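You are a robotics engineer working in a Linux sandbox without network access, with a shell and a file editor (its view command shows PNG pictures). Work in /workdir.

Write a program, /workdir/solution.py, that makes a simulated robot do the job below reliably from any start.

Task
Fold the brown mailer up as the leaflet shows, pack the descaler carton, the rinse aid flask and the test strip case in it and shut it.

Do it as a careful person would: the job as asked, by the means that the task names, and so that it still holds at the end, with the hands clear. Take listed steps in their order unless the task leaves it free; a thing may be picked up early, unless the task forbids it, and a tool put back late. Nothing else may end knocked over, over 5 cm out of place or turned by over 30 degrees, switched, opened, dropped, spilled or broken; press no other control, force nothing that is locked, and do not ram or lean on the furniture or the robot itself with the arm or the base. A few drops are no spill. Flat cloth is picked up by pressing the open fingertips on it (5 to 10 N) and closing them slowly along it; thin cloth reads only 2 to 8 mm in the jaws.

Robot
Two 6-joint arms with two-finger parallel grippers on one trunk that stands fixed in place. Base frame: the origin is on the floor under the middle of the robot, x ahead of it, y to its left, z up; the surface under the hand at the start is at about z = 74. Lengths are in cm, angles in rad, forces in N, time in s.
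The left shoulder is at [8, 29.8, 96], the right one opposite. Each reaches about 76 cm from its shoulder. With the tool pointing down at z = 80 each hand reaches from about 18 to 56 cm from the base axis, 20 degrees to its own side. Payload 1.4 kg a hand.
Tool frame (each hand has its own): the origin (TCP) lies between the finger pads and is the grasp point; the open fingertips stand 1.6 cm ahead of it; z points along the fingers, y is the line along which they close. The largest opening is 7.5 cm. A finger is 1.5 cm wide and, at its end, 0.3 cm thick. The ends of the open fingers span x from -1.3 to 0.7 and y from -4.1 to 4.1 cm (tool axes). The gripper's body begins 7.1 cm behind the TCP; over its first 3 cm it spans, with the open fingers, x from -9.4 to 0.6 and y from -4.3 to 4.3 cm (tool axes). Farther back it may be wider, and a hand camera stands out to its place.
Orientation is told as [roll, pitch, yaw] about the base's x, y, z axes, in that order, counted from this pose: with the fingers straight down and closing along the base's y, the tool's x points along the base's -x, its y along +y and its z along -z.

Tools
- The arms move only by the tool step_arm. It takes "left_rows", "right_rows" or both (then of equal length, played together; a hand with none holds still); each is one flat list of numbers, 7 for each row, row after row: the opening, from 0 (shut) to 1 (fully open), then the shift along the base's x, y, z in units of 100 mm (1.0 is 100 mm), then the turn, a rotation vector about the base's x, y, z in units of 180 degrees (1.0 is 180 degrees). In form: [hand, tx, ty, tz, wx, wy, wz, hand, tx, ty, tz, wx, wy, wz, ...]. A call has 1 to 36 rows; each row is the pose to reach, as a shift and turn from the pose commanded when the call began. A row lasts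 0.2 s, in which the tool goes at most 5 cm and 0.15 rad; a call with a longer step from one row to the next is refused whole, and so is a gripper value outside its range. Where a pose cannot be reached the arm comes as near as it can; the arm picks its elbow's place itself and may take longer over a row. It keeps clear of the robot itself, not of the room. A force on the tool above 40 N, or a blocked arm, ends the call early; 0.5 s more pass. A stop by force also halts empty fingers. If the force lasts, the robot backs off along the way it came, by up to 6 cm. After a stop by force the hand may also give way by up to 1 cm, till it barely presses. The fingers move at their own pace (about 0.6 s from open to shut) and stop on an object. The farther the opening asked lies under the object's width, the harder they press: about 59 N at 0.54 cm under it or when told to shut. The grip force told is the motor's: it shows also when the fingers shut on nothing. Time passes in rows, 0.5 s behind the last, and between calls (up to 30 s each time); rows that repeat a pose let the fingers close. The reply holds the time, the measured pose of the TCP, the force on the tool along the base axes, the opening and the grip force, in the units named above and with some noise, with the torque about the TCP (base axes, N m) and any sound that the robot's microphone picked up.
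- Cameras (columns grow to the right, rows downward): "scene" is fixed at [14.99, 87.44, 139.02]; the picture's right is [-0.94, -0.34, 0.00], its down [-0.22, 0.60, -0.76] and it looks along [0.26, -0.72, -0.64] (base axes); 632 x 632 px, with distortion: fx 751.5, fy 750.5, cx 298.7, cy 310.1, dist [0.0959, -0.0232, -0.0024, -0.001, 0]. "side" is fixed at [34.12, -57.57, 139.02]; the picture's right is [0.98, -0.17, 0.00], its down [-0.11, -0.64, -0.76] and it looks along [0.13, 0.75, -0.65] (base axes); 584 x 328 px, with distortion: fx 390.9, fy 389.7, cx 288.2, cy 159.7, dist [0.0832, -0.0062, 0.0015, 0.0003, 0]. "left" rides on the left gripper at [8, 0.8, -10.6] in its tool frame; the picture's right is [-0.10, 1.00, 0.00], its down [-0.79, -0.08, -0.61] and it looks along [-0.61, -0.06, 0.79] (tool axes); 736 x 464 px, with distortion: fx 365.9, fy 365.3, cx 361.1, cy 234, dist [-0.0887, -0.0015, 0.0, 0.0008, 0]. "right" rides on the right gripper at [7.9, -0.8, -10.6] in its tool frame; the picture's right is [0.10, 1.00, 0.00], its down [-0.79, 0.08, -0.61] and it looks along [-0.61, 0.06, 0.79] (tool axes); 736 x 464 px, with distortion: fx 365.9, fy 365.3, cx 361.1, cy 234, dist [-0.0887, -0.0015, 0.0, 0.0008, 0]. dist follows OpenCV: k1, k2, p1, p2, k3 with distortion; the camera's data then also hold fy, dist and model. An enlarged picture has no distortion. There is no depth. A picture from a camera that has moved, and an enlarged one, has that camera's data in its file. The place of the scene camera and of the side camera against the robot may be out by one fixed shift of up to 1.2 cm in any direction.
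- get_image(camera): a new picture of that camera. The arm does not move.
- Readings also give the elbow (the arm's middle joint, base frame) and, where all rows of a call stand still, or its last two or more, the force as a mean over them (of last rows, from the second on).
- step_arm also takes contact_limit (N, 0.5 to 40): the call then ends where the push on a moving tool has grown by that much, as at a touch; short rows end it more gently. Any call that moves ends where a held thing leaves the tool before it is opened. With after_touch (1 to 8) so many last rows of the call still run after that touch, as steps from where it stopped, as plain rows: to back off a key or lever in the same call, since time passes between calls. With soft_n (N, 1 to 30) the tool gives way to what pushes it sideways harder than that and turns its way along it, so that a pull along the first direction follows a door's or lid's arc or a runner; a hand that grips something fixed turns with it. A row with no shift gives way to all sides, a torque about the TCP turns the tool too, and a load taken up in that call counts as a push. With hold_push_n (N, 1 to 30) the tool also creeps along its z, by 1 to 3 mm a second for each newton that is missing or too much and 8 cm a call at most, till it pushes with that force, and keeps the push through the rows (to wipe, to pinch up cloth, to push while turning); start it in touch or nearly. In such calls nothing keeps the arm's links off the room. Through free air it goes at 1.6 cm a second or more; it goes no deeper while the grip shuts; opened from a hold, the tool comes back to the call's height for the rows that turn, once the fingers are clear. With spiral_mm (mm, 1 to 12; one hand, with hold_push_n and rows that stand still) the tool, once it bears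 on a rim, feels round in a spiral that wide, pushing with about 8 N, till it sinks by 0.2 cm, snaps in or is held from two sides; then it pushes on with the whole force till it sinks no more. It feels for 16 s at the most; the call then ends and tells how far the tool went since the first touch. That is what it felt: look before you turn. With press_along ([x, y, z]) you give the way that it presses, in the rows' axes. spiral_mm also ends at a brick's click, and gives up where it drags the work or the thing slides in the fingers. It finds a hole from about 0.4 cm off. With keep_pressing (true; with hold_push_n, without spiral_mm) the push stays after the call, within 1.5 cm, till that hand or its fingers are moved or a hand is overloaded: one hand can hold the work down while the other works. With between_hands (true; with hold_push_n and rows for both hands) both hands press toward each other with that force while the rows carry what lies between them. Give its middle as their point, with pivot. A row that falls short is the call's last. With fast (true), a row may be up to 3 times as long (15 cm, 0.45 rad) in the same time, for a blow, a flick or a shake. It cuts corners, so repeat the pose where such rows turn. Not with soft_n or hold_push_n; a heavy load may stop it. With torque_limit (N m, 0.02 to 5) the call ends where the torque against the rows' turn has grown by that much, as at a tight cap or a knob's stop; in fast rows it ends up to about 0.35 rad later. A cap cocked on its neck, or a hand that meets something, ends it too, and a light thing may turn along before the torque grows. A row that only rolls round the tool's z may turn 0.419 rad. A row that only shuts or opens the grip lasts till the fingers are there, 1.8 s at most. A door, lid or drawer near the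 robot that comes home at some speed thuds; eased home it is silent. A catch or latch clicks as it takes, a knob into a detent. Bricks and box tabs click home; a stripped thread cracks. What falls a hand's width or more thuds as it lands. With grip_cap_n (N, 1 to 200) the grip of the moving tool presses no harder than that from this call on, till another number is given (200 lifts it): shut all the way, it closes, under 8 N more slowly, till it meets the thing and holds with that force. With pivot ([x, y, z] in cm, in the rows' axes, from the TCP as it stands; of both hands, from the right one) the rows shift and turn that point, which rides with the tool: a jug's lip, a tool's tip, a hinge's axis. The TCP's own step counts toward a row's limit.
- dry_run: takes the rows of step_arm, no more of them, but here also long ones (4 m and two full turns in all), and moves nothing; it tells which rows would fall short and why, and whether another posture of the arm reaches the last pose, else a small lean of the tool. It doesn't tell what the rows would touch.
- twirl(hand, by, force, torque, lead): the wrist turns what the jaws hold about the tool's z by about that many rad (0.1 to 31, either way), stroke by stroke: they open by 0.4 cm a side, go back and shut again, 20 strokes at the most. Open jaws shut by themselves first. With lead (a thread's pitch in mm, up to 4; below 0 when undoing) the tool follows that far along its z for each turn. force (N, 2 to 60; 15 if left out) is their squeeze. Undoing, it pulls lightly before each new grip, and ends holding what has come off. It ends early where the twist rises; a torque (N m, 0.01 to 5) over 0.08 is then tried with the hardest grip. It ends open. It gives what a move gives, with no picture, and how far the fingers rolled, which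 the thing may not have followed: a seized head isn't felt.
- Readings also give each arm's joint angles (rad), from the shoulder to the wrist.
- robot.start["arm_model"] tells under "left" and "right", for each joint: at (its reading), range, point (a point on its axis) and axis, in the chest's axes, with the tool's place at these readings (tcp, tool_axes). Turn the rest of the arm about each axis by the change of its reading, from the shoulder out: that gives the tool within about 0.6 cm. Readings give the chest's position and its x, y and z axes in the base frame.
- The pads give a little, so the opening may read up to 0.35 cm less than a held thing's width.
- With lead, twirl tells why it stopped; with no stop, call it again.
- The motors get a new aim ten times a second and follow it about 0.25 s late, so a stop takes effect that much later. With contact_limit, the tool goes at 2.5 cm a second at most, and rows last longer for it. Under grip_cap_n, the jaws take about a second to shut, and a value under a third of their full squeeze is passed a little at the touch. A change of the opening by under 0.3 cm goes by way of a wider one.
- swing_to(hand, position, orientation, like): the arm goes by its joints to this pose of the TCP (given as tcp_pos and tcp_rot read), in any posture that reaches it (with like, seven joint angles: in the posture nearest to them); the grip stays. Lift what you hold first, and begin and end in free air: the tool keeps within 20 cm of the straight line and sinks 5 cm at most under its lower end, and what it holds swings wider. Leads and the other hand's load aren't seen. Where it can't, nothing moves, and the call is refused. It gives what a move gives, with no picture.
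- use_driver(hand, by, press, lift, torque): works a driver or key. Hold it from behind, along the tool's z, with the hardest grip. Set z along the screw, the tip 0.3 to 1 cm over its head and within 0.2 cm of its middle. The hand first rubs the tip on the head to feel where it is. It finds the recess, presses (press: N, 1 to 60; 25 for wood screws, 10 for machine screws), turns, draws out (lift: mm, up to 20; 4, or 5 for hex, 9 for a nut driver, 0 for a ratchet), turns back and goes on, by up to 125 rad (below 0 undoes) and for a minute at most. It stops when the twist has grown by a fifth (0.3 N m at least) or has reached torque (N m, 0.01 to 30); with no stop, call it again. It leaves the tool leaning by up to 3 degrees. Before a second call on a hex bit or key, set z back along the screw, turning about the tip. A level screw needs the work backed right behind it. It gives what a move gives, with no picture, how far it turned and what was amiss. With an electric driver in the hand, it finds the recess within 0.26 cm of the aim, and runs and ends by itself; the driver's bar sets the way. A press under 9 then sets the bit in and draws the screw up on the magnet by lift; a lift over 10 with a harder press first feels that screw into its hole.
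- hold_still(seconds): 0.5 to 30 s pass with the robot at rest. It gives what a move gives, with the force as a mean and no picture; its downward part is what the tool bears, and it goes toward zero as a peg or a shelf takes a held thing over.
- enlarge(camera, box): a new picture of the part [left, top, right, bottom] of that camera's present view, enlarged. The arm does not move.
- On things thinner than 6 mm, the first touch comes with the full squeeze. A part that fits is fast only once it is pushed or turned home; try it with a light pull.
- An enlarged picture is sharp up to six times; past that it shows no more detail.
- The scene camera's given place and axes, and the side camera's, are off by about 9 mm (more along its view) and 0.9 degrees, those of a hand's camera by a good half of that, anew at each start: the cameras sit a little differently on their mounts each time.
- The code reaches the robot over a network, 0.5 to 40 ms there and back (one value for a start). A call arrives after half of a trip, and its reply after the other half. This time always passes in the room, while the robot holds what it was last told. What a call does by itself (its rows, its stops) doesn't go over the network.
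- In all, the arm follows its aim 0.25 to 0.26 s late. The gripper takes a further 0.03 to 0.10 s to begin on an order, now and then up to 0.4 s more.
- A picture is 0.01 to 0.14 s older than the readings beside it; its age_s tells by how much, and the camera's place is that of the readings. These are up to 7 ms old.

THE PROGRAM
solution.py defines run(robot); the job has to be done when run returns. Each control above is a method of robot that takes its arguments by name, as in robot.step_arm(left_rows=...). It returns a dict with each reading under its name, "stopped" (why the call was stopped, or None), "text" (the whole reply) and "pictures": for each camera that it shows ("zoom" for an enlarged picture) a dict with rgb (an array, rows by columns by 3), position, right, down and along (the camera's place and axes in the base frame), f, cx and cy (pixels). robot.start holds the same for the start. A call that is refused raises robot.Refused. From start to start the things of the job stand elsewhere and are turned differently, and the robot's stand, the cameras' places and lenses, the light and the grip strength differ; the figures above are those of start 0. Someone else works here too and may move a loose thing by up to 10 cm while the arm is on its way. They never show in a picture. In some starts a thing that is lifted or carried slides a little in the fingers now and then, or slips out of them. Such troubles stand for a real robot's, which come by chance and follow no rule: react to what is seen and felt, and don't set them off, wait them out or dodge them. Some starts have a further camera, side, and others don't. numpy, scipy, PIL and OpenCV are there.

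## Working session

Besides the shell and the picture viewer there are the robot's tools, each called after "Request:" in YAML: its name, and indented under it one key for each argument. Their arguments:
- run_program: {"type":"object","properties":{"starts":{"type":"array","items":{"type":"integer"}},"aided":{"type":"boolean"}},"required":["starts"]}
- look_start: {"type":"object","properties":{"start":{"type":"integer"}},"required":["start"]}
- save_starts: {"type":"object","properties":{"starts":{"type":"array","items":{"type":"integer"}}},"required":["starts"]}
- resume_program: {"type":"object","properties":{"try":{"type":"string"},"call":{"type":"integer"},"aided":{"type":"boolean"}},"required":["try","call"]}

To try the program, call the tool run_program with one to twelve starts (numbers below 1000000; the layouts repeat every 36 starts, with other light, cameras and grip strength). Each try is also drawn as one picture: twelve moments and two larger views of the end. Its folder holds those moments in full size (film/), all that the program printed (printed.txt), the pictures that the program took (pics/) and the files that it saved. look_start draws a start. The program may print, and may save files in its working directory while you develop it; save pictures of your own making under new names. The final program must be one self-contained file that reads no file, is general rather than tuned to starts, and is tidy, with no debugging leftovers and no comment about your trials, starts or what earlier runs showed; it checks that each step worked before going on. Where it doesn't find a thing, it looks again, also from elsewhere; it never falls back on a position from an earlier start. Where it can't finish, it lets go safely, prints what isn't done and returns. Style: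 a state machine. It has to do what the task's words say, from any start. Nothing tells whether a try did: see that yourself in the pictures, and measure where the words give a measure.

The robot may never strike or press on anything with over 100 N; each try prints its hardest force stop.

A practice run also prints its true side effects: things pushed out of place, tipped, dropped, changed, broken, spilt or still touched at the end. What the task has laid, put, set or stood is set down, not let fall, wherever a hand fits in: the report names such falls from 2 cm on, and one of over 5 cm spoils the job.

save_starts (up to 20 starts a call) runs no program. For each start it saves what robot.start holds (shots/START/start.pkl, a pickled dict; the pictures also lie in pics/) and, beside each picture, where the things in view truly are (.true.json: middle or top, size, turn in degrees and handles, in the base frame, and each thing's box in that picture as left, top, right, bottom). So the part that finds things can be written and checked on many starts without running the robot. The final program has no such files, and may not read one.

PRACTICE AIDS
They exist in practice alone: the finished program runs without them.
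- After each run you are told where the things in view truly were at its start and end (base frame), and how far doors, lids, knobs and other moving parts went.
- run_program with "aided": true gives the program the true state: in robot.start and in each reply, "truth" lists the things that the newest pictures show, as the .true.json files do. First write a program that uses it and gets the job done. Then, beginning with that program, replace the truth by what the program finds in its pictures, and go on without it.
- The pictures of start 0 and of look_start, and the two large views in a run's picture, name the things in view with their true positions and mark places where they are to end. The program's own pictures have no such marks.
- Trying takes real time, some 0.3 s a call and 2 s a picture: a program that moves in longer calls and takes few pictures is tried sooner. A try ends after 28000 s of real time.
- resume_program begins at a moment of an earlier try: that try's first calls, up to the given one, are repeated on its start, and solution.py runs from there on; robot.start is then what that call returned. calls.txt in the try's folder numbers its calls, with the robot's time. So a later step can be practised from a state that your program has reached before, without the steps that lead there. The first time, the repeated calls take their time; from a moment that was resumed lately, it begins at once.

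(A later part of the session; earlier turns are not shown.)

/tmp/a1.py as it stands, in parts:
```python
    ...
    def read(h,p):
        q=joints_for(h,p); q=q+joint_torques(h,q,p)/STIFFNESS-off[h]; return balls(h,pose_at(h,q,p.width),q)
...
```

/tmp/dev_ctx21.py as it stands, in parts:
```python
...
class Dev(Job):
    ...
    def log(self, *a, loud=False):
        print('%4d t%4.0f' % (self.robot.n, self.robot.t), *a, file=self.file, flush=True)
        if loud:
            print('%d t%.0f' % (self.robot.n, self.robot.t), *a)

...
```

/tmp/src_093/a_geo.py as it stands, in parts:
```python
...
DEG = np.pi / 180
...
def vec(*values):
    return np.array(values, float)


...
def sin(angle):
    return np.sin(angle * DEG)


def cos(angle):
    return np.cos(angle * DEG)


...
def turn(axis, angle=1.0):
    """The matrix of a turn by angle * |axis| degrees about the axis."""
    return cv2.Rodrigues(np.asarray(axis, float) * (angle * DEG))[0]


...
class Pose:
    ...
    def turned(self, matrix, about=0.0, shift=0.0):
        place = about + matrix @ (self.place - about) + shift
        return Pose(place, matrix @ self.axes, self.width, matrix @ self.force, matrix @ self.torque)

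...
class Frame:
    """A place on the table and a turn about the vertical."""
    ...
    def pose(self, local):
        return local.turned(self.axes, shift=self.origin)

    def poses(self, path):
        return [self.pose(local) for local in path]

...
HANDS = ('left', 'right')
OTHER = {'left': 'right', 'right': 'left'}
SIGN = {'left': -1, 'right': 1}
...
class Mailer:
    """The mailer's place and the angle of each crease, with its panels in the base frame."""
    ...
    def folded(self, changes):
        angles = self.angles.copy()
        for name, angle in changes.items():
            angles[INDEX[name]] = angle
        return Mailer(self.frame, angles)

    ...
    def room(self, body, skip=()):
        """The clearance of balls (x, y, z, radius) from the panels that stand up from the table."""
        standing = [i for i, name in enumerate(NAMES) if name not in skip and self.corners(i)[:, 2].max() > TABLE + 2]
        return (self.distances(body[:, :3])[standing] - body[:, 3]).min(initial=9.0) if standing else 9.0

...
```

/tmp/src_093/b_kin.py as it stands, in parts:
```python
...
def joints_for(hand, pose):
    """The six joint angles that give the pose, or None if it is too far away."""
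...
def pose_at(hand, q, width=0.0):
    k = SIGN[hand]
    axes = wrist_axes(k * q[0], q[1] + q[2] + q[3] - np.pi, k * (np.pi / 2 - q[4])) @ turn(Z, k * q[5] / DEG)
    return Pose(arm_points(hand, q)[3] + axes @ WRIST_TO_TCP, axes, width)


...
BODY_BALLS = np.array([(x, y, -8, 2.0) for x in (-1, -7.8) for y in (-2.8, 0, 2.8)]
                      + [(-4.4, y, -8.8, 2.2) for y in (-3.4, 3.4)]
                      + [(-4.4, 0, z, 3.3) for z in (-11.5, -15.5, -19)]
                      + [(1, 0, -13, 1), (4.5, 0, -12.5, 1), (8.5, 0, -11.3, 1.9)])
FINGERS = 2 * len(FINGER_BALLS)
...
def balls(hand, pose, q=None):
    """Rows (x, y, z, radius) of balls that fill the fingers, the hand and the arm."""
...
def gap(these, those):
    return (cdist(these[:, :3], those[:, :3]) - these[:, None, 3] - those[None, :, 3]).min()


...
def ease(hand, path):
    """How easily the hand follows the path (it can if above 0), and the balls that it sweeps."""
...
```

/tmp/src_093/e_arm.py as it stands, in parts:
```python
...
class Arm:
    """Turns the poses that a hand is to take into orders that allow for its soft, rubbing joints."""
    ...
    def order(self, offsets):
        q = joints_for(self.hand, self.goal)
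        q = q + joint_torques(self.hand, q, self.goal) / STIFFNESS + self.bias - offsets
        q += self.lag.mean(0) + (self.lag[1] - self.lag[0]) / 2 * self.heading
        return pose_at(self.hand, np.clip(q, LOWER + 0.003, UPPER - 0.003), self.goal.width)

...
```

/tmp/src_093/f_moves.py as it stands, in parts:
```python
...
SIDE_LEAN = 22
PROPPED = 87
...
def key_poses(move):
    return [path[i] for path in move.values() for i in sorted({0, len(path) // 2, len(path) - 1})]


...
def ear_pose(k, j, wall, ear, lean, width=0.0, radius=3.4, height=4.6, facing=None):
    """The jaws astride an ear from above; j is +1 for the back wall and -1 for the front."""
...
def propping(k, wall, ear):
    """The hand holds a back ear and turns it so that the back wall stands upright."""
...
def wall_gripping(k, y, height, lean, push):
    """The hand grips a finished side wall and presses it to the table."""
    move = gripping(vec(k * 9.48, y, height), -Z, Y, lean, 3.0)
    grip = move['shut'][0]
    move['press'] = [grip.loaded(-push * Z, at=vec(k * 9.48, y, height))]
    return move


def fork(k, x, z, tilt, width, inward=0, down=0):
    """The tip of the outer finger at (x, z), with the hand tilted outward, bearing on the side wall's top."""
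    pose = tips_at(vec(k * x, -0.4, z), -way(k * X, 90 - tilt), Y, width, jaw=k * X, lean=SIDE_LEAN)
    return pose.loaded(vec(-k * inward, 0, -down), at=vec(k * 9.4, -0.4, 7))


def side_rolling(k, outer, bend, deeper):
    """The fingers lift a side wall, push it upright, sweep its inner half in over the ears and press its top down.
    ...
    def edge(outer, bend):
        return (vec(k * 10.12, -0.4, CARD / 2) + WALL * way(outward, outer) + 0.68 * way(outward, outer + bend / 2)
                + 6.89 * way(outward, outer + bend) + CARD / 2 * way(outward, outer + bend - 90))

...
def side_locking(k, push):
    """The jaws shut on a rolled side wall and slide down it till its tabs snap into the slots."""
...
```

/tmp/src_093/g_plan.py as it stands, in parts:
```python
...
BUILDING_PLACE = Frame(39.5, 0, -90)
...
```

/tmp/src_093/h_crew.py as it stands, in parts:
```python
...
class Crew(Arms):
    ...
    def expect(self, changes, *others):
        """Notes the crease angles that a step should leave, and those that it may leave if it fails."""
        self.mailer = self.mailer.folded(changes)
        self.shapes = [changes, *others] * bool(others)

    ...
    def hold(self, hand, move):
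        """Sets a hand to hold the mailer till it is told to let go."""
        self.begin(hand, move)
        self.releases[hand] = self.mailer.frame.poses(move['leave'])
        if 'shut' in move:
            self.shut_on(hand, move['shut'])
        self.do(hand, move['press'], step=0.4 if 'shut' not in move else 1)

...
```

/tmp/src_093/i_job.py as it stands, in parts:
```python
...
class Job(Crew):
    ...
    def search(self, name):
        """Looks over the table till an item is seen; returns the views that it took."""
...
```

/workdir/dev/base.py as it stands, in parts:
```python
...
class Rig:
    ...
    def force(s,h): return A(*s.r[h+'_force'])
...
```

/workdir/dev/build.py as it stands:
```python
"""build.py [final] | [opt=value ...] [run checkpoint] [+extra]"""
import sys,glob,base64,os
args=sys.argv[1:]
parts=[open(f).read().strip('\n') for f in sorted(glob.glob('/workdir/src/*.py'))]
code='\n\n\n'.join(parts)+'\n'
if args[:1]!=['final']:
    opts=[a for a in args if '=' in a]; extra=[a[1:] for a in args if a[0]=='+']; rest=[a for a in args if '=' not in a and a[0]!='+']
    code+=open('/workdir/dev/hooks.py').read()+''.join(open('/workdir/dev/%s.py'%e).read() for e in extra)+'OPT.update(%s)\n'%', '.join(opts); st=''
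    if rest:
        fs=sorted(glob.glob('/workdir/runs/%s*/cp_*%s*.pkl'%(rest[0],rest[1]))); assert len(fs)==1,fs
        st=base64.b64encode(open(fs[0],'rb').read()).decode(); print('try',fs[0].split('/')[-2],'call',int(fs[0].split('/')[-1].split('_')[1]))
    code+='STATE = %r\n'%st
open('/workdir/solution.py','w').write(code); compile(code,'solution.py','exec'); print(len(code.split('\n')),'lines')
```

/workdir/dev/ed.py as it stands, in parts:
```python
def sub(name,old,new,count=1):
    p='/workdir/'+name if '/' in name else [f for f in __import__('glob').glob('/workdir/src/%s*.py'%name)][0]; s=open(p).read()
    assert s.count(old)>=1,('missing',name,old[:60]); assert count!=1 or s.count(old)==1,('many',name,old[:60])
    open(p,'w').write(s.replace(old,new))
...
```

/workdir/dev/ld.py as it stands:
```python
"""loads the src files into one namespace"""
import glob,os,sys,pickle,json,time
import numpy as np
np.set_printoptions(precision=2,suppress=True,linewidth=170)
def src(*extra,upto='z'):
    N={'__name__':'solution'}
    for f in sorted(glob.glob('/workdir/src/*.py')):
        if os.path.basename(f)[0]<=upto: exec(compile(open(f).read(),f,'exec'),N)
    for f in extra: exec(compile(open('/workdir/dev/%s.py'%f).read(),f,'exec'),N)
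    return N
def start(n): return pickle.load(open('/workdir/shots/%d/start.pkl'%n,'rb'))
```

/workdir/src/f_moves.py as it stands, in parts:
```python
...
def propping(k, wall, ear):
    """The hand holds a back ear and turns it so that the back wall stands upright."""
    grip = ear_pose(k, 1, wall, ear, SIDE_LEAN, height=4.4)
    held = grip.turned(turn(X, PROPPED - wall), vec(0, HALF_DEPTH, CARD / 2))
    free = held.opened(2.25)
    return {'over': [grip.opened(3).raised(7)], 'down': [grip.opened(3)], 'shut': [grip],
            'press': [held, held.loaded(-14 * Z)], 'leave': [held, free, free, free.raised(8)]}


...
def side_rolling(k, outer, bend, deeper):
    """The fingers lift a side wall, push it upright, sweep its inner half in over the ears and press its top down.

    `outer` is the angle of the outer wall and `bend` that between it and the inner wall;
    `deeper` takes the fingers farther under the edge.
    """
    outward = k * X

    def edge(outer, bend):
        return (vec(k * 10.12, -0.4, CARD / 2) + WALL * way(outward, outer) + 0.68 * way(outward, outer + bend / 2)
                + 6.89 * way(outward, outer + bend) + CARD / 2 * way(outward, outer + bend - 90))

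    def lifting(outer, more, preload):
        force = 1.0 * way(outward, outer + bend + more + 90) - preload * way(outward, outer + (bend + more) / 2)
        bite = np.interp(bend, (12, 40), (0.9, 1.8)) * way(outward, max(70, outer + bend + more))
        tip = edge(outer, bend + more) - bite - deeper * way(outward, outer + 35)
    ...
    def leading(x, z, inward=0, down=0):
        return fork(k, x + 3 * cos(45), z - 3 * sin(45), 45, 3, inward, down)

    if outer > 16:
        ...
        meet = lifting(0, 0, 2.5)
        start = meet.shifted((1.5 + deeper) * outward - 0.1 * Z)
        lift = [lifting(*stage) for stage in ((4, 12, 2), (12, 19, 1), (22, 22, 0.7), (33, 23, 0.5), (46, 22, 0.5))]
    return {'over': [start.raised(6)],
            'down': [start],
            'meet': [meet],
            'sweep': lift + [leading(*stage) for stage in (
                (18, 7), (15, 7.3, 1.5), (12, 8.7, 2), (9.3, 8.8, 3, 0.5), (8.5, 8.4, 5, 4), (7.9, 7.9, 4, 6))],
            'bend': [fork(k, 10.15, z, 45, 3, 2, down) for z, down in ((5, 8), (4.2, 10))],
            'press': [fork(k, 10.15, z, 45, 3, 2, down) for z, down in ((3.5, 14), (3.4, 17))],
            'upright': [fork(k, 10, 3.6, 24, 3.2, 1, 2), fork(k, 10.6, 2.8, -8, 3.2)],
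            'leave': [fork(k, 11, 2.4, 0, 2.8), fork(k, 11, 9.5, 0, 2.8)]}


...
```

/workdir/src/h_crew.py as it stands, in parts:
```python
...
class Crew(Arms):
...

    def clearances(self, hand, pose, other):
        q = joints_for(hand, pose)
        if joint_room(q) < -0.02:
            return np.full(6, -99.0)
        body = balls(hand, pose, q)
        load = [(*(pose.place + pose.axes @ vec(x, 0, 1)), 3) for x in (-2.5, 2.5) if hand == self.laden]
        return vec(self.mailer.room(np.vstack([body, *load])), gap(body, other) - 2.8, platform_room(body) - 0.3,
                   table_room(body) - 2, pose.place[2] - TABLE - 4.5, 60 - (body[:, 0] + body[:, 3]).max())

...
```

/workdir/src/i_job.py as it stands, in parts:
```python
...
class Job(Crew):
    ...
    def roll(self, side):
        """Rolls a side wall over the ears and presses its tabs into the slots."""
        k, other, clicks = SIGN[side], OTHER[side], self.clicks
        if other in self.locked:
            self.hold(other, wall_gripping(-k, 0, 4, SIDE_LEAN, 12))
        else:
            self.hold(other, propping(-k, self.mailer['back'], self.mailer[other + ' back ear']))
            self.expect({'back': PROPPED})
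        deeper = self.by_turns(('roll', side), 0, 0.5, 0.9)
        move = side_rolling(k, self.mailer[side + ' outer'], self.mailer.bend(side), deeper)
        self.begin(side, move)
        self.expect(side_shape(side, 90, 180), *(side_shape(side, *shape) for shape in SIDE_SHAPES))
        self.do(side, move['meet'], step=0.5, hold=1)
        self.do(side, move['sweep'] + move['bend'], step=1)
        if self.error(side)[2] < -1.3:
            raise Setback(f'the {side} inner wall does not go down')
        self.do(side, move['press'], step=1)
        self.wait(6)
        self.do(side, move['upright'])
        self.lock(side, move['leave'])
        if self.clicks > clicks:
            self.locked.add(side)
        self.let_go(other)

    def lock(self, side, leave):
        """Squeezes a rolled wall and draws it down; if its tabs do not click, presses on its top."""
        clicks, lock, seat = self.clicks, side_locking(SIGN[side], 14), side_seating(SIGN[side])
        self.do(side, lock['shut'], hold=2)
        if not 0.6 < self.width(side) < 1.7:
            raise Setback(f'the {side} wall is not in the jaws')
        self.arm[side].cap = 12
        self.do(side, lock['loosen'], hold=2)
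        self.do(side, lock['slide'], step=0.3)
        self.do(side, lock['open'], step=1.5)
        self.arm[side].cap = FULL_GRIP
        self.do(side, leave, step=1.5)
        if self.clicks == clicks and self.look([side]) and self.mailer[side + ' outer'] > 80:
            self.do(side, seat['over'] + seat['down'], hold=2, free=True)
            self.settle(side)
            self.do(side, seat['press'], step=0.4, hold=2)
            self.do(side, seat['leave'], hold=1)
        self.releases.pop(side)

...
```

```bash
cd /workdir && grep -a -h -A1 "out of reach" runs/0[6-9]*/log.txt | cut -c1-230 | tail -40; grep -n "def balls" -B3 -A28 src/b_kin.py; grep -n "def gap" -A5 src/*.py; grep -n "^LOWER\|^UPPER" src/*.py; cat dev/ideal.py | head -20
```

```text
 550 t 851    recover>back_off:20 r e[0.2 0.  0.1] F[ 1.  1. -0.] w2.92 | 
--
 676 t 982    ** left hand out of reach, approached as far as the arm can: row 16 (row 16: the arm would meet the other arm; short by 0.5 cm and 0.07 rad)
 677 t 982    crease_tuck:391 l e[0.1 0.  0. ] F[-2.  0. -0.] w0.23 | K112 mailer[36.6, 4.1, 74.3] y-13 t1 carton[36.6, 4.4, 77.0] y167 t1
--
  86 t 128    ** right hand out of reach, approached as far as the arm can: row 3 (row 3: the arm would meet the robot's body; short by 1.1 cm and 0.017 rad)
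  87 t 129    pick>over_item:342 r e[-0.1 -0.1 -0.2] F[-0. -0.  0.] w7.46 | 
--
 105 t 160    ** right hand out of reach, approached as far as the arm can: row 3 (row 3: the arm would meet the robot's body; short by 1.4 cm and 0.017 rad)
 106 t 161    pick>over_item:342 r e[-0.1 -0.1 -0. ] F[-1.  1.  1.] w7.46 | 
--
 610 t 918    ** left hand out of reach, approached as far as the arm can: row 17 (row 17: the arm would meet the other arm; short by 0.6 cm and 0.087 rad)
 611 t 918    crease_tuck:391 l e[0.1 0.  0. ] F[-2. -0.  0.] w0.21 | L-59 K106
--
 600 t 902    ** left hand out of reach, approached as far as the arm can: row 17 (row 17: the arm would meet the other arm; short by 0.6 cm and 0.122 rad)
 601 t 902    crease_tuck:391 l e[-0.1  0.  -0.1] F[0. 0. 1.] w0.21 | L-65 K109
--
 604 t 909    ** left hand out of reach, approached as far as the arm can: row 1 (row 1: the arm would meet the other arm; short by 1.3 cm and 0.07 rad)
 605 t 909    park_both>park:36 l e[0. 0. 0.] F[ 1. -1. -1.] w7.48 | 
--
  32 t  53    ** left hand out of reach, approached as far as the arm can: row 17 (row 17: the arm would meet the other arm; short by 0.5 cm and 0.017 rad)
  33 t  54    park_both>park:640 l e[0.  0.  0.1] F[ 1.  0. -0.] w7.52 | 
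--
  65 t 108    ** left hand out of reach, approached as far as the arm can: row 17 (row 17: the arm would meet the other arm; short by 0.5 cm and 0.017 rad)
  66 t 109    park_both>park:640 l e[ 0. -0.  0.] F[ 0. -1. -0.] w7.52 | 
--
  98 t 163    ** left hand out of reach, approached as far as the arm can: row 17 (row 17: the arm would meet the other arm; short by 0.5 cm and 0.017 rad)
  99 t 163    park_both>park:640 l e[0. 0. 0.] F[1. 0. 0.] w7.52 | 
--
 171 t 270    ** left hand out of reach, approached as far as the arm can: row 4 (row 4: the arm would meet the robot's body; short by 1.8 cm and 0.0 rad)
 172 t 270    begin>descend:235 l e[ 0.1 -0.3 -0. ] F[ 0.  0. -0.] w3.96 | 
--
  58 t  96    ** left hand out of reach, approached as far as the arm can: row 3 (row 3: the arm would meet the robot's body; short by 0.8 cm and 0.017 rad)
  59 t  97    pick>over_item:380 l e[-0.1 -0.  -0.1] F[2. 1. 0.] w7.48 | 
--
  85 t 134    ** right hand out of reach, approached as far as the arm can: row 5 (row 5: the arm would meet the robot's body; short by 0.8 cm and 0.017 rad)
  86 t 135    pick>over_item:380 r e[-0.1 -0.   0. ] F[-0.  0.  0.] w7.46 | 
--
  62 t  98    ** left hand out of reach, approached as far as the arm can: row 2 (row 2: the arm would meet the robot's body; short by 1.3 cm and 0.017 rad)
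  63 t  99    pick>over_item:391 l e[-0.  -0.1 -0.1] F[-3. -1.  0.] w7.48 | 
87-SHOULDERS = np.array([(7, y, 95, 6.5) for y in (-30, 30)])
88-
89-
90:def balls(hand, pose, q=None):
91-    """Rows (x, y, z, radius) of balls that fill the fingers, the hand and the arm."""
92-    q = joints_for(hand, pose) if q is None else q
93-    finger = FINGER_BALLS + (0, pose.width / 2, 0, 0)
94-    tool = np.vstack([finger, finger * (1, -1, 1, 1), BODY_BALLS])
95-    tool[:, :3] = pose.place + tool[:, :3] @ pose.axes.T
96-    shoulder, elbow, fore, wrist, direction = arm_points(hand, q)
97-    knee = elbow + 6 * direction(q[1] + q[2] - np.pi / 2)
98-    arm = [(*(wrist + 4.5 * direction(q[1] + q[2] + q[3] - np.pi / 2)), 3.8), (*fore, 4.6)]
99-    arm += [(*(knee + (fore - knee) * part), 4.0) for part in (0.82, 0.65, 0.45, 0.25, 0.05)]
100-    arm += [(*(shoulder + (elbow - shoulder) * part), 4.6) for part in (1.0, 0.75, 0.5)]
101-    return np.vstack([tool, arm])
102-
103-
104-def gap(these, those):
105-    return (cdist(these[:, :3], those[:, :3]) - these[:, None, 3] - those[None, :, 3]).min()
106-
107-
108-def platform_room(body):
109-    """The clearance of a hand and its forearm from the robot's stand, and of the hand from the robot's body."""
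110-    low, hand = body[:-3], body[:FINGERS + len(BODY_BALLS)]
111-    return min((np.hypot(np.maximum(low[:, 0] - 15, 0), np.maximum(low[:, 2] - 89, 0)) - low[:, 3]).min(),
112-               gap(hand, SHOULDERS), (hand[:, 0] - hand[:, 3]).min() - 2)
113-
114-
115-def table_room(body):
116-    return (body[FINGERS:, 2] - body[FINGERS:, 3]).min() - TABLE
117-
118-
src/b_kin.py:104:def gap(these, those):
src/b_kin.py-105-    return (cdist(these[:, :3], those[:, :3]) - these[:, None, 3] - those[None, :, 3]).min()
src/b_kin.py-106-
src/b_kin.py-107-
src/b_kin.py-108-def platform_room(body):
src/b_kin.py-109-    """The clearance of a hand and its forearm from the robot's stand, and of the hand from the robot's body."""
src/b_kin.py:3:LOWER = vec(-2.58, -1.53, 0.04, -1.535, 0.04, -2.058)
src/b_kin.py:4:UPPER = vec(3.01, 2.05, 3.05, 1.535, 3.10, 2.058)
src/b_kin.py:5:UPPER_ARM, FOREARM, WRIST = 26.4, np.hypot(24.5, 6.0), 7.4
"""the state machine in a world where every move works: finds planning gaps and crashes"""
import sys,traceback; sys.path.insert(0,'/workdir/sim')
from ld import *
from lay import layout
N=src(); globals().update(N)
class R:
    class Refused(Exception): pass
class Ideal(Job):
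    def __init__(s,n):
        r=R(); r.start=start(n); super().__init__(r); s.T=layout(n); s.t=0; s.story=[]
        s.true={k:Frame(*s.T[k]['centre'][:2],s.T[k]['yaw']) for k in ITEMS}
        N['find_item']=lambda view,name,floor=0:(s.true[name],1.0) if name in s.true else (None,0)
        N['follow_item']=lambda view,name,known:(lambda f:Frame(*f.origin[:2],known.yaw+wrap(2*(f.yaw-known.yaw))/2))(s.true[name])
        N['shows_inside']=lambda *a:True
        s.w=1; s.met=[]
    def send(s,rows):
        s.t+=0.5+0.2*max(map(len,rows.values()))
        for h,p in rows.items():
            s.arm[h].told=p[-1]; s.reading=dict(s.reading); s.reading[h+'_joint angles']=np.insert(joints_for(h,s.goal(h)),2,0)
    def call(s,control,**k): s.t+=k.get('seconds',0.5)
```

```bash
cd /workdir && grep -a "out of reach" runs/0[4-9]*/log.txt | grep -a "other arm" | cut -c1-200 | tail -20; cat > dev/gaproll.py <<'E'
import sys; sys.path.insert(0,'/workdir/sim')
from ld import *
N=src(); globals().update(N)
off={'left':vec(-2.24,0.24,-0.11,2.83,-1.55,-0.62)*DEG,'right':vec(-0.81,-0.16,0.19,0.02,-3.28,0.66)*DEG}
zero={h:np.zeros(6) for h in HANDS}
def told(h,pose,o):
    a=Arm(h); a.goal=pose; p=a.order(o[h]); return balls(h,p)
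def rest(h,pose,o):
    return balls(h,pose_at(h,joints_for(h,pose)-o[h],pose.width))
frame=Frame(39.0,0.2,-89)
k=SIGN['left']
for name,o in (('136',off),('zero',zero)):
  for tilt in (0,8,14):
    g=wall_gripping(-k,0,4,SIDE_LEAN,12)['press'][0]
    g=g.turned(turn(Y,tilt*(-k)),vec(-k*9.48,0,4))
    r=frame.pose(g)
    mv=side_rolling(k,0,15,0); lk=side_locking(k,14)
    print(name,tilt,'wrist y %.1f'%(r.place-20*r.axes[:,2])[1],[ '%.1f/%.1f'%(gap(told('left',frame.pose(p),o),told('right',r,o)),gap(rest('left',frame.pose(p),o),rest('right',r,o))) for p in mv['press'][-1:]+mv['upright']+lk['slide']+mv['leave']])
E
sim/run dev/gaproll.py
```

```text
runs/074_start0/log.txt:  32 t  54    ** left hand out of reach, approached as far as the arm can: row 12 (row 12: the arm would meet the other arm; short by 0.4 cm and 0.0 rad)
runs/074_start0/log.txt: 646 t 973    ** left hand out of reach, approached as far as the arm can: row 17 (row 17: the arm would meet the other arm; short by 0.5 cm and 0.105 rad)
runs/074_start0/log.txt: 648 t 975    ** left hand out of reach, approached as far as the arm can: row 4 (row 4: the arm would meet the other arm; short by 0.7 cm and 0.0 rad)
runs/074_start0/log.txt: 650 t 976    ** right hand out of reach, approached as far as the arm can: row 1 (row 1: the arm would meet the other arm; short by 1.9 cm and 0.052 rad)
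runs/074_start0/log.txt: 809 t1155    ** left hand out of reach, approached as far as the arm can: row 3 (row 3: the arm would meet the other arm; short by 0.3 cm and 0.0 rad)
runs/074_start1/log.txt: 545 t 846    ** left hand out of reach, approached as far as the arm can: row 17 (row 17: the arm would meet the other arm; short by 0.4 cm and 0.052 rad)
runs/074_start1/log.txt: 547 t 848    ** left hand out of reach, approached as far as the arm can: row 1 (row 1: the arm would meet the other arm; short by 0.4 cm and 0.017 rad)
runs/074_start1/log.txt: 549 t 851    ** right hand out of reach, approached as far as the arm can: row 7 (row 7: the arm would meet the other arm; short by 1.2 cm and 0.017 rad)
runs/074_start2/log.txt: 676 t 982    ** left hand out of reach, approached as far as the arm can: row 16 (row 16: the arm would meet the other arm; short by 0.5 cm and 0.07 rad)
runs/074_start4/log.txt: 610 t 918    ** left hand out of reach, approached as far as the arm can: row 17 (row 17: the arm would meet the other arm; short by 0.6 cm and 0.087 rad)
runs/074_start8/log.txt: 600 t 902    ** left hand out of reach, approached as far as the arm can: row 17 (row 17: the arm would meet the other arm; short by 0.6 cm and 0.122 rad)
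runs/074_start8/log.txt: 604 t 909    ** left hand out of reach, approached as far as the arm can: row 1 (row 1: the arm would meet the other arm; short by 1.3 cm and 0.07 rad)
runs/075_start6/log.txt:  32 t  53    ** left hand out of reach, approached as far as the arm can: row 17 (row 17: the arm would meet the other arm; short by 0.5 cm and 0.017 rad)
runs/075_start6/log.txt:  65 t 108    ** left hand out of reach, approached as far as the arm can: row 17 (row 17: the arm would meet the other arm; short by 0.5 cm and 0.017 rad)
runs/075_start6/log.txt:  98 t 163    ** left hand out of reach, approached as far as the arm can: row 17 (row 17: the arm would meet the other arm; short by 0.5 cm and 0.017 rad)
136 0 wrist y -9.4 ['17.2/12.5', '10.3/9.7', '2.0/1.5', '4.0/2.6', '5.6/4.9', '6.0/5.7']
136 8 wrist y -12.2 ['18.4/14.1', '11.5/11.3', '4.5/4.3', '6.5/5.4', '8.1/7.8', '8.5/8.6']
136 14 wrist y -14.3 ['19.2/15.0', '12.5/12.5', '6.4/6.4', '8.2/7.3', '9.7/9.2', '10.4/10.3']
zero 0 wrist y -9.4 ['18.4/14.0', '11.8/11.3', '3.9/3.4', '5.9/4.6', '7.4/6.8', '8.0/7.8']
zero 8 wrist y -12.2 ['19.6/15.5', '13.1/12.9', '6.4/6.3', '8.5/7.4', '9.9/9.7', '10.5/10.4']
zero 14 wrist y -14.3 ['20.4/16.1', '14.0/14.0', '8.3/8.1', '9.5/8.6', '11.3/10.9', '12.4/11.6']
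```

```bash
cd /workdir && cat > dev/gaproll.py <<'E'
import sys; sys.path.insert(0,'/workdir/sim')
from ld import *
N=src(); globals().update(N)
off={'left':vec(-2.24,0.24,-0.11,2.83,-1.55,-0.62)*DEG,'right':vec(-0.81,-0.16,0.19,0.02,-3.28,0.66)*DEG}
def told(h,pose,o):
    a=Arm(h); a.goal=pose; p=a.order(o[h]); return balls(h,p)
def rest(h,pose,o):
    return balls(h,pose_at(h,joints_for(h,pose)-o[h],pose.width))
frame=Frame(39.0,0.2,-89)
k=SIGN['left']
m=Mailer(frame).folded({'front':86,'back':86,'lid':-80,'left wing':102,'right wing':95,'right outer':90,'right top':82,'right inner':98})
for lean in (-5,5,12,22,32,40):
  for y in (-2,0,2):
    mv0=wall_gripping(-k,y,4,lean,12); r=frame.pose(mv0['press'][0])
    mv=side_rolling(k,0,15,0); p=frame.pose(mv['upright'][-1])
    a,b=rest('left',p,off),rest('right',r,off)
    D=cdist(a[:,:3],b[:,:3])-a[:,None,3]-b[None,:,3]; i,j=np.unravel_index(D.argmin(),D.shape)
    print(lean,y,'%.1f'%gap(told('left',p,off),told('right',r,off)),'%.1f'%D.min(),i,j,a[i].round(1),b[j].round(1),'ease',np.round(ease('right',frame.poses(key_poses(mv0)))[0],2),'room %.1f'%m.room(b[FINGERS:]))
print(len(a),FINGERS,len(BODY_BALLS))
E
sim/run dev/gaproll.py; grep -n "wall_gripping\|propping" src/*.py; python3 dev/build.py stop=\'pack\' calls=125 cut=1 "state=('resume_roll',)" "fine=['roll']" 096_start136 0036_shift +at389
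```

```text
-5 -2 3.8 4.0 24 24 [38.9  2.4 96.6  3.8] [46.4 -6.4 95.4  3.8] ease 1.0 room 0.2
-5 0 4.5 4.8 13 17 [42.4  3.2 88.7  2. ] [43.9 -5.6 87.8  2.2] ease 1.0 room -0.9
-5 2 5.4 5.3 13 17 [42.4  3.2 88.7  2. ] [45.9 -5.6 87.8  2.2] ease 0.97 room -1.2
5 -2 2.8 2.5 24 24 [38.9  2.4 96.6  3.8] [43.9 -6.4 96.9  3.8] ease 1.0 room 1.7
5 0 4.0 3.7 24 24 [38.9  2.4 96.6  3.8] [46.  -6.4 96.9  3.8] ease 1.0 room 0.4
5 2 4.5 4.9 13 17 [42.4  3.2 88.7  2. ] [44.9 -5.6 88.6  2.2] ease 1.0 room -0.7
12 -2 2.0 1.7 24 24 [38.9  2.4 96.6  3.8] [41.7 -6.4 97.6  3.8] ease 1.0 room 3.1
12 0 2.8 2.5 24 24 [38.9  2.4 96.6  3.8] [43.8 -6.4 97.7  3.8] ease 1.0 room 1.8
12 2 3.8 3.7 24 24 [38.9  2.4 96.6  3.8] [45.8 -6.4 97.7  3.8] ease 1.0 room 0.5
22 -2 2.1 1.3 24 24 [38.9  2.4 96.6  3.8] [38.2 -6.4 98.2  3.8] ease 1.0 room 4.2
22 0 2.0 1.5 24 24 [38.9  2.4 96.6  3.8] [40.3 -6.4 98.2  3.8] ease 1.0 room 3.8
22 2 2.4 2.0 24 24 [38.9  2.4 96.6  3.8] [42.3 -6.5 98.2  3.8] ease 1.0 room 2.5
32 -2 3.6 2.3 24 24 [38.9  2.4 96.6  3.8] [34.6 -6.4 98.1  3.8] ease 0.88 room 3.6
32 0 2.9 1.7 24 24 [38.9  2.4 96.6  3.8] [36.7 -6.5 98.1  3.8] ease 1.0 room 3.7
32 2 2.5 1.5 24 24 [38.9  2.4 96.6  3.8] [38.8 -6.5 98.2  3.8] ease 1.0 room 3.7
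40 -2 5.5 3.8 24 24 [38.9  2.4 96.6  3.8] [31.9 -6.5 97.6  3.8] ease 0.32 room 3.1
40 0 4.4 2.7 24 24 [38.9  2.4 96.6  3.8] [33.9 -6.6 97.6  3.8] ease 0.98 room 3.1
40 2 3.6 2.0 24 24 [38.9  2.4 96.6  3.8] [36.  -6.7 97.7  3.8] ease 1.0 room 3.2
34 10 14
src/f_moves.py:177:def propping(k, wall, ear):
src/f_moves.py:186:def wall_gripping(k, y, height, lean, push):
src/g_plan.py:143:            move = wall_gripping(SIGN[side], 0, 4.4, lean, 0)
src/i_job.py:304:            self.hold(other, wall_gripping(-k, 0, 4, SIDE_LEAN, 12))
src/i_job.py:306:            self.hold(other, propping(-k, self.mailer['back'], self.mailer[other + ' back ear']))
src/i_job.py:469:            self.hold('right', wall_gripping(1, -2.3, 4.9, 42, 7))
try 096_start136 call 36
2803 lines
```

Request:
resume_program:
  try: "093_start136"
  call: 389
  aided: true

```text
start 136: the program ran to its end; ended at 802 s after 90 calls; force stops 0; side effects: none; picture: runs/098_start136/film.png
truly, at the start (base frame, cm): brown mailer middle [37.6, 10.0, 74.1], turned -92.0 degrees; descaler carton middle [26.6, -11.8, 74.9], turned -90.0 degrees; brown mailer inside top [38.0, 10.0, 74.3], turned -92.0 degrees; rinse aid flask middle [56.4, 36.2, 75.0], turned -105.0 degrees; test strip case middle [46.9, -11.3, 74.8], turned 122.0 degrees; brown mailer left front ear middle [29.2, 22.1, 74.1], turned to -0.0 degrees (shut 90.0, open 0.0); brown mailer left outer wall middle [38.0, 23.3, 74.1], turned to -0.0 degrees (shut 90.0, open 0.0); brown mailer left wall top middle [38.1, 27.0, 74.1], turned to 0.0 degrees (shut 90.0, open 0.0); brown mailer left inner wall middle [38.2, 30.8, 74.1], turned to 0.0 degrees (shut 90.0, open 0.0); brown mailer front wall middle [28.8, 10.2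, 74.1], turned to 0.0 degrees (shut 90.0, open 0.0); brown mailer left back ear middle [46.6, 21.6, 74.1], turned to 0.0 degrees (shut 90.0, open 0.0); brown mailer back wall middle [46.5, 9.7, 74.1], turned to -0.0 degrees (shut 90.0, open 0.0); brown mailer right front ear middle [28.6, -1.7, 74.1], turned to -0.0 degrees (shut 90.0, open 0.0); brown mailer right wall top middle [37.1, -7.1, 74.1], turned to 0.0 degrees (shut 90.0, open 0.0); brown mailer right inner wall middle [37.0, -10.8, 74.1], turned to 0.0 degrees (shut 90.0, open 0.0); brown mailer right outer wall middle [37.2, -3.3, 74.1], turned to -0.0 degrees (shut 90.0, open 0.0)
truly, at the end (base frame, cm): brown mailer middle [37.9, -2.9, 74.1], turned -95.0 degrees; descaler carton middle [26.6, -11.8, 74.9], turned -90.0 degrees; brown mailer inside top [38.3, -2.9, 74.3], turned -95.0 degrees; rinse aid flask middle [56.4, 36.2, 75.0], turned -105.0 degrees; test strip case middle [54.3, -22.2, 74.8], turned 179.0 degrees; brown mailer left inner wall middle [38.8, 8.7, 82.6], turned to 24.3 degrees (shut 90.0, open 0.0); brown mailer left wall top middle [39.0, 11.1, 79.8], turned to 59.0 degrees (shut 90.0, open 0.0); brown mailer right wall top middle [37.1, -12.4, 81.1], turned to 87.0 degrees (shut 90.0, open 0.0); brown mailer left front ear middle [35.4, 6.8, 77.6], turned to 90.4 degrees (shut 90.0, open 0.0); brown mailer left outer wall middle [38.8, 9.1, 76.8], turned to 50.5 degrees (shut 90.0, open 0.0); brown mailer right lid wing middle [47.7, -12.2, 84.2], turned to 94.8 degrees (shut 90.0, open 0.0); brown mailer left lid wing middle [49.0, 4.5, 84.1], turned to 100.8 degrees (shut 90.0, open 0.0); brown mailer left back ear middle [41.7, 6.4, 77.5], turned to 88.5 degrees (shut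 90.0, open 0.0); brown mailer right inner wall middle [37.2, -12.0, 77.7], turned to 92.4 degrees (shut 90.0, open 0.0); brown mailer right outer wall middle [37.1, -12.7, 77.6], turned to 89.6 degrees (shut 90.0, open 0.0); brown mailer right back ear middle [40.2, -12.6, 77.5], turned to 89.5 degrees (shut 90.0, open 0.0)
truly, parts that move: brown mailer left front ear turns from 90 (shut) to 0 (open) degrees: -0 at the start, -0 to 95.4 on the way, 90.4 at the end; brown mailer left outer wall turns from 90 (shut) to 0 (open) degrees: -0 at the start, -0 to 90.5 on the way, 50.5 at the end; brown mailer left wall top turns from 90 (shut) to 0 (open) degrees: 0 at the start, 0 to 100.3 on the way, 59 at the end; brown mailer left inner wall turns from 90 (shut) to 0 (open) degrees: 0 at the start, 0 to 53.8 on the way, 24.3 at the end; brown mailer front wall turns from 90 (shut) to 0 (open) degrees: 0 at the start, 0 to 86.6 on the way, 86.6 at the end; brown mailer left back ear turns from 90 (shut) to 0 (open) degrees: 0 at the start, 0 to 92 on the way, 88.5 at the end; brown mailer back wall turns from 90 (shut) to 0 (open) degrees: -0 at the start, -0 to 88.2 on the way, 88.1 at the end; brown mailer right front ear turns from 90 (shut) to 0 (open) degrees: -0 at the start, -0 to 89.8 on the way, 89.5 at the end
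resume_roll: cut short
roll left: the left inner wall does not go down
roll left: the left inner wall does not go down
halted calls
resum@700 ! roll.l@721 ! roll.l@768 ! end t802
```

```bash
cd /workdir && cp keep_093.py solution.py; cut -c1-220 runs/098_start136/log.txt | grep -v descend | head -120
```

```text
  36 t 700 STATE resume_roll
  39 t 700 pose right [39.44 -9.38 79.55] wanted [39.46 -9.98 79.71] turn [ 0.64 -0.22 -1.29]
  39 t 700 pose left [37.96 10.28 79.39] wanted [39.06  9.8  79.67] turn [ 0.17 -0.64 -0.68]
  42 t 702    _resume_roll:789 r e[0.5 0.1 0.2] F[-3.  5. 12.] w0.89 | B88 lfe90 lbe90 lo90 lt100 li35 rfe90 rbe90 ro90 rt82 ri99 mailer[39.5, -0.5, 74.2] y-90 t0 case[54.3, -22.2, 74.8] y179 t0
  43 t 704    _resume_roll:790 l e[0.2 0.9 0.4] F[-7. -6. 26.] w3.18 | li37
  44 t 707    _resume_roll:793 l e[ 0.1 -0.1 -0.6] F[-3. -2.  3.] w3.23 | F86 li54 mailer[39.7, -0.7, 74.2] y-92 t0
  44 t 707 SETBACK
  44 t 707 STATE recover
  45 t 710    recover>back_off:100 l e[ 0.  -0.2  0.1] F[ 0.  1. -0.] w5.24 | L-81 lt59 li24 rw95
  46 t 714    recover>back_off:100 r e[ 0.3 -0.2  0. ] F[ 0.  1. -1.] w2.87 | lw101 lo50 rt84 ri95 mailer[39.3, -1.6, 74.1] y-92 t0
  46 t 714 STATE inspect
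  47 t 717    park_both>park:116 r e[ 0.2 -0.   0. ] F[-1.  2.  2.] w7.49 | 
  48 t 721    park_both>park:116 l e[-0.1 -0.1 -0.3] F[1. 1. 2.] w7.51 | 
  51 t 721   look inspect:118  (39.1 -0.8 -91) F86 B87 L-81 lfe90 lbe90 lw102 lo48 lt33 li56 rfe89 rbe89 rw94 ro89 rt81 ri98 cpu 1.1
  51 t 721        off (-0.79 -0.23 1.2) lo-3 lt-26 li32 rt-3 ri3   | 
  51 t 721 STATE roll left
  52 t 725    go_over>reach:343 r e[-0.1 -0.   0.2] F[ 2. -3. -0.] w3.05 | 
  55 t 725   look begin>approach:343  (39.0 -0.9 -90) F85 B87 L-80 lfe90 lbe91 lw102 lo49 lt32 li55 rfe89 rbe89 rw94 ro89 rt81 ri98 cpu 0.1
  55 t 725        off (-0.68 -0.28 1.5) lt-27 li31 rt-3 ri3   | 
  63 t 732    settle r e[ 0.  -0.  -0.1] F[-0.  1.  2.] w3.05 | 
  64 t 734    hold>shut_on:343 r e[ 0.  -0.1 -0.1] F[-0.  0.  4.] w0.86 | mailer[39.3, -1.3, 74.2] y-92 t0
  65 t 735    roll>hold:343 r e[0. 0. 0.] F[ 1. -1. 15.] w0.86 | 
  66 t 738    go_over>reach:349 l e[-0.3  0.7  0.5] F[ 0. -1.  2.] w2.93 | 
  69 t 738   look begin>approach:349  (39.3 -0.7 -90) F85 B87 L-80 lfe90 lbe91 lw101 lo49 lt32 li55 rfe89 rbe89 rw95 ro89 rt81 ri98 cpu 0.1
  69 t 738        off (-0.58 -0.03 1.5) lt-27 li31 rt-3   | 
  78 t 746    settle l e[-0.1 -0.1 -0.2] F[ 0.  0. -1.] w2.93 | 
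  79 t 746    roll:351 l e[-0.2 -0.  -0.2] F[ 0. -0. -1.] w2.93 | 
  80 t 747    roll:352 l e[-0.3  0.1  0.2] F[-0.  0. -2.] w2.93 | 
  81 t 748    roll:352 l e[-0.7  0.6  0. ] F[-0.  3. -1.] w2.93 | 
  82 t 750    roll:352 l e[-0.8  0.5 -0.5] F[-1.  0. -0.] w2.93 | lo57
  83 t 751    roll:352 l e[-1.2  0.6 -1. ] F[-1. -2.  2.] w2.95 | lo81 lt74
  84 t 752    roll:352 l e[-1.5  0.5 -1.2] F[-2. -2.  6.] w2.94 | lo90
  85 t 752    roll:352 l e[-1.   0.5 -1.3] F[-6. -4. 11.] w2.91 | lt99
  86 t 753    roll:352 l e[-1.3  0.4 -1.8] F[-4. -4. 16.] w2.86 | li28
  87 t 754    roll:352 l e[-1.4  0.6 -2.4] F[-5. -4. 21.] w2.81 | lfe95
  87 t 754 SETBACK
  87 t 754 STATE recover
  88 t 757    recover>back_off:100 l e[-0.3 -0.4  0.1] F[ 1.  1. -1.] w4.77 | lt59 li24
  89 t 761    recover>back_off:100 r e[ 0.3 -0.3  0.2] F[ 1. -0. -2.] w2.85 | lfe88 lo50 rt86 ri94 mailer[38.3, -2.4, 74.1] y-94 t0
  89 t 761 STATE inspect
  90 t 764    park_both>park:116 r e[-0.1  0.1 -0.2] F[-1.  2.  2.] w7.51 | 
  91 t 768    park_both>park:116 l e[-0.3  0.1 -0.1] F[ 1.  0. -1.] w7.46 | 
  94 t 768   look inspect:118  (38.2 -1.6 -92) F86 B87 L-81 lfe89 lbe91 lw101 lo47 lt32 li56 rfe89 rbe89 rw95 ro89 rt80 ri97 cpu 1.1
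  94 t 768        off (-0.81 -0.15 1.6) lo-3 lt-27 li32 rt-6 ri4   | 
  94 t 768 STATE roll left
  95 t 772    go_over>reach:343 r e[ 0.1 -0.2 -0.1] F[0. 1. 1.] w3.02 | 
  98 t 772   look begin>approach:343  (38.0 -1.8 -92) F86 B87 L-80 lfe89 lbe91 lw101 lo48 lt31 li56 rfe89 rbe89 rw95 ro88 rt81 ri98 cpu 0.1
  98 t 772        off (-0.62 -0.34 1.8) lbe3 lt-28 li32 rt-5 ri4   | 
 104 t 777    settle r e[-0.1 -0.1  0. ] F[ 2. -2.  1.] w3.02 | 
 105 t 778    hold>shut_on:343 r e[-0.1 -0.2 -0. ] F[ 2. -2. -1.] w0.88 | 
 106 t 780    roll>hold:343 r e[-0.1  0.   0.2] F[ 1. -3. 12.] w0.88 | 
 107 t 782    go_over>reach:349 l e[0.  0.1 0. ] F[ 1. -1.  1.] w3.03 | 
 110 t 782   look begin>approach:349  (38.3 -1.7 -92) F86 B86 L-80 lfe89 lbe91 lw101 lo47 lt31 li56 rfe89 rbe89 rw95 ro89 rt81 ri98 cpu 0.1
 110 t 782        off (-0.67 -0.10 1.8) lbe3 lo-3 lt-27 li32 rt-5 ri3   | 
 115 t 787    settle l e[-0.1  0.  -0.1] F[ 1. -1.  2.] w3.03 | 
 116 t 788    roll:351 l e[-0.2  0.  -0.1] F[-0. -1.  0.] w3.03 | 
 117 t 788    roll:352 l e[-0.2  0.1  0.4] F[ 0. -0. -1.] w3.03 | 
 118 t 790    roll:352 l e[-0.6  0.5  0.1] F[-1.  4. -1.] w3.03 | 
 119 t 791    roll:352 l e[-0.6  0.7 -0. ] F[-1.  2. -0.] w3.03 | lo58
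 120 t 792    roll:352 l e[-1.3  0.8 -0.9] F[-1. -1.  3.] w3.01 | lo86 lt62
 121 t 793    roll:352 l e[-1.1  0.8 -1.1] F[-5. -2.  7.] w3.01 | lfe90 lo90
 122 t 794    roll:352 l e[-0.6  0.8 -1.5] F[-9. -3. 16.] w2.97 | lt81
 123 t 794    roll:352 l e[-1.4  0.7 -1.9] F[-5. -5. 18.] w2.91 | lfe94 lt98 li27
 124 t 795    roll:352 l e[-1.5  0.7 -2.5] F[-7. -6. 23.] w2.92 | lbe92
 124 t 795 SETBACK
 124 t 795 STATE recover
 125 t 798    recover>back_off:100 l e[-0.2 -0.2  0.5] F[ 1. -1. -1.] w4.93 | lt59 li24
 126 t 802    recover>back_off:100 r e[ 0.4 -0.3  0.3] F[ 1. -0. -1.] w2.88 | lfe90 lbe88 lo50 mailer[37.9, -2.9, 74.1] y-95 t0
 126 t 802 STATE inspect
 126 t 802 END resum@700 ! roll.l@721 ! roll.l@768 !
```

```bash
cd /workdir && grep -n "def ease" -A10 src/*.py; grep -n "^PROPPED\|^BUILDING_PLACE" src/*.py; cat > dev/gaproll.py <<'E'
import sys,glob,re; sys.path.insert(0,'/workdir/sim')
from ld import *
N=src(); globals().update(N)
offs=[]
for f in sorted(glob.glob('/workdir/runs/0[89]*/log.txt')):
    m=re.search(r'offsets \[(.*?)\] \[(.*?)\]',open(f).read())
    if m: offs.append({h:np.array(m.group(i+1).split(),float)*DEG for i,h in enumerate(HANDS)})
print(len(offs),HANDS)
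def rest(h,pose,o):
    return balls(h,pose_at(h,joints_for(h,pose)-o[h],pose.width))
frame=BUILDING_PLACE
m=Mailer(frame).folded({'front':86,'back':86,'lid':-80,'left wing':102,'right wing':95,'right outer':90,'right top':82,'right inner':98})
m2=Mailer(frame).folded({'front':80,'back':77,'lid':-84,'left wing':102,'right wing':95})
def show(tag,side,hold,m):
    k=SIGN[side]; other=OTHER[side]
    p=frame.pose(side_rolling(k,0,15,0)['upright'][-1]); r=frame.pose(hold['press'][-1])
    e=ease(other,frame.poses(key_poses(hold)))[0]
    if e<=0: print(tag,'no'); return
    g=np.array([gap(rest(side,p,o),rest(other,r,o)) for o in offs])
    print(tag,'gap min %.1f mean %.1f n<2.8 %d last %.1f'%(g.min(),g.mean(),(g<2.8).sum(),g[-1]),'ease %.2f'%e,'room %.1f'%m.room(balls(other,frame.pose(hold['down'][0]))[FINGERS:]))
for y,lean in ((0,22),(-1,38),(-1.5,40),(-2,40),(1,12),(2,14),(0,8),(0,5)):
    show('grip %s %s'%(y,lean),'left',wall_gripping(1,y,4,lean,12),m)
for lean in (22,14,8,32,40,48):
    N['SIDE_LEAN']=lean; hold=propping(-1,77,90); N['SIDE_LEAN']=22
    show('prop %s'%lean,'right',hold,m2)
E
sim/run dev/gaproll.py
```

```text
src/b_kin.py:119:def ease(hand, path):
src/b_kin.py-120-    """How easily the hand follows the path (it can if above 0), and the balls that it sweeps."""
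src/b_kin.py-121-    worst, swept = 1.0, []
src/b_kin.py-122-    for pose in path:
src/b_kin.py-123-        q = joints_for(hand, pose)
src/b_kin.py-124-        worst = min(worst, (joint_room(q) - 0.03) / 0.25)
src/b_kin.py-125-        if worst < 0:
src/b_kin.py-126-            return worst - 1, None
src/b_kin.py-127-        swept.append(balls(hand, pose, q))
src/b_kin.py-128-        worst = min(worst, (min(platform_room(swept[-1]), table_room(swept[-1])) - 0.8) / 3)
src/b_kin.py-129-        if norm(pose.force) > 5:
src/f_moves.py:16:PROPPED = 87
src/g_plan.py:8:BUILDING_PLACE = Frame(39.5, 0, -90)
19 ('left', 'right')
grip 0 22 gap min 1.5 mean 3.1 n<2.8 6 last 1.5 ease 1.00 room 3.7
grip -1 38 gap min 2.9 mean 4.6 n<2.8 0 last 2.9 ease 0.88 room 3.2
grip -1.5 40 gap min 3.6 mean 5.1 n<2.8 0 last 3.6 ease 0.59 room 3.1
grip -2 40 gap min 3.9 mean 5.3 n<2.8 0 last 3.9 ease 0.43 room 3.1
grip 1 12 gap min 3.0 mean 4.2 n<2.8 0 last 3.0 ease 1.00 room 1.1
grip 2 14 gap min 3.2 mean 4.4 n<2.8 0 last 3.2 ease 1.00 room 0.9
grip 0 8 gap min 3.2 mean 4.3 n<2.8 0 last 3.2 ease 1.00 room 0.9
grip 0 5 gap min 3.6 mean 4.7 n<2.8 0 last 3.6 ease 1.00 room 0.5
prop 22 gap min 2.0 mean 3.4 n<2.8 1 last 2.0 ease 1.00 room 3.8
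prop 14 gap min 2.5 mean 4.1 n<2.8 1 last 2.5 ease 1.00 room 2.2
prop 8 gap min 3.4 mean 5.0 n<2.8 0 last 3.4 ease 1.00 room 1.0
prop 32 gap min 2.4 mean 3.5 n<2.8 2 last 2.4 ease 1.00 room 5.0
prop 40 gap min 3.4 mean 4.2 n<2.8 0 last 3.4 ease 0.97 room 4.1
prop 48 gap min 3.8 mean 5.1 n<2.8 0 last 3.8 ease 0.27 room 3.4
```

```bash
cd /workdir && sim/run - <<'E'
from ed import *
sub('f','def propping(k, wall, ear):','def propping(k, wall, ear, lean):')
sub('f','grip = ear_pose(k, 1, wall, ear, SIDE_LEAN, height=4.4)','grip = ear_pose(k, 1, wall, ear, lean, height=4.4)')
sub('f','''    `deeper` takes the fingers farther under the edge.
    """
    outward = k * X
''','''    `deeper` takes the fingers farther under the edge.  A wall that already stands out needs less force.
    """
    outward, effort = k * X, np.interp(outer, (16, 46), (1, 0.25))
''')
sub('f','''        return fork(k, x + 3 * cos(45), z - 3 * sin(45), 45, 3, inward, down)
''','''        return fork(k, x + 3 * cos(45), z - 3 * sin(45) - (1 - effort) * deeper, 45, 3, effort * inward, effort * down)
''')
sub('f',"""[fork(k, 10.15, z, 45, 3, 2, down) for z, down in ((5, 8), (4.2, 10))]""","""[fork(k, 10.15, z, 45, 3, 2 * effort, down) for z, down in ((5, 8 * effort), (4.2, 10))]""")
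sub('h','''    def clearances(self, hand, pose, other):''','''    def body_as_read(self, hand, pose):
        """Where the robot itself takes an arm to be when its hand is in this pose at the mailer."""
        q = joints_for(hand, self.mailer.frame.pose(pose)) - self.calibration.offsets[hand]
        return balls(hand, pose_at(hand, q, pose.width), q)

    def clearances(self, hand, pose, other):''')
sub('i','''        if other in self.locked:
            self.hold(other, wall_gripping(-k, 0, 4, SIDE_LEAN, 12))
        else:
            self.hold(other, propping(-k, self.mailer['back'], self.mailer[other + ' back ear']))
            self.expect({'back': PROPPED})
''','''        self.hold(other, self.steadying(side))
        if other not in self.locked:
            self.expect({'back': PROPPED})
''')
sub('i','''    def lock(self, side, leave):''','''    def steadying(self, side):
        """The other hand's hold while a side is rolled; it leans away where the wrists would come too close."""
        k, other, mailer = SIGN[side], OTHER[side], self.mailer
        if other in self.locked:
            usual, averted = (wall_gripping(-k, y, 4, lean, 12) for y, lean in ((0, SIDE_LEAN), (-1.3, 40)))
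        else:
            usual, averted = (propping(-k, mailer['back'], mailer[other + ' back ear'], lean) for lean in (SIDE_LEAN, 8))
        roller = self.body_as_read(side, side_locking(k, 0)['shut'][0])
        close = gap(roller, self.body_as_read(other, usual['press'][-1])) < 2.3
        return averted if close and ease(other, mailer.frame.poses(key_poses(averted)))[0] > 0 else usual

    def lock(self, side, leave):''')
E
grep -n "def joints_for" -A22 src/b_kin.py; python3 dev/build.py stop=\'pack\' calls=150 cut=1 "state=('resume_roll',)" "fine=['roll']" 096_start136 0036_shift +at389; awk 'length>120' src/*.py
```

```text
21:def joints_for(hand, pose):
22-    """The six joint angles that give the pose, or None if it is too far away."""
23-    k = SIGN[hand]
24-    wrist = pose.place - pose.axes @ WRIST_TO_TCP - arm_base(hand)
25-    swing = np.arctan2(wrist[1], wrist[0])
26-    ahead, fingers = vec(np.cos(swing), np.sin(swing), 0), pose.axes[:, 2]
27-    tilt = np.arcsin(max(-1.0, min(1.0, ahead[0] * fingers[1] - ahead[1] * fingers[0])))
28-    pitch = np.arctan2(-(fingers @ ahead), -fingers[2])
29-    out = np.hypot(wrist[0], wrist[1]) - 2 + WRIST * np.sin(pitch)
30-    up = wrist[2] + WRIST * np.cos(pitch)
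31-    span = np.hypot(out, up)
32-    spread = (span ** 2 + UPPER_ARM ** 2 - FOREARM ** 2) / (2 * span * UPPER_ARM)
33-    if abs(spread) > 1:
34-        return None
35-    shoulder = np.arctan2(out, up) - np.arccos(spread)
36-    forearm = np.arctan2(out - UPPER_ARM * np.sin(shoulder), up - UPPER_ARM * np.cos(shoulder))
37-    elbow = (forearm + ELBOW_SET - shoulder) % (2 * np.pi)
38-    roll = wrist_axes(swing, pitch, tilt).T @ pose.axes[:, 0]
39-    return vec(k * swing, shoulder, elbow, pitch + np.pi - shoulder - elbow,
40-               np.pi / 2 - k * tilt, k * np.arctan2(roll[1], roll[0]))
41-
42-
43-def arm_points(hand, q):
try 096_start136 call 36
2817 lines
            usual, averted = (propping(-k, mailer['back'], mailer[other + ' back ear'], lean) for lean in (SIDE_LEAN, 8))
```

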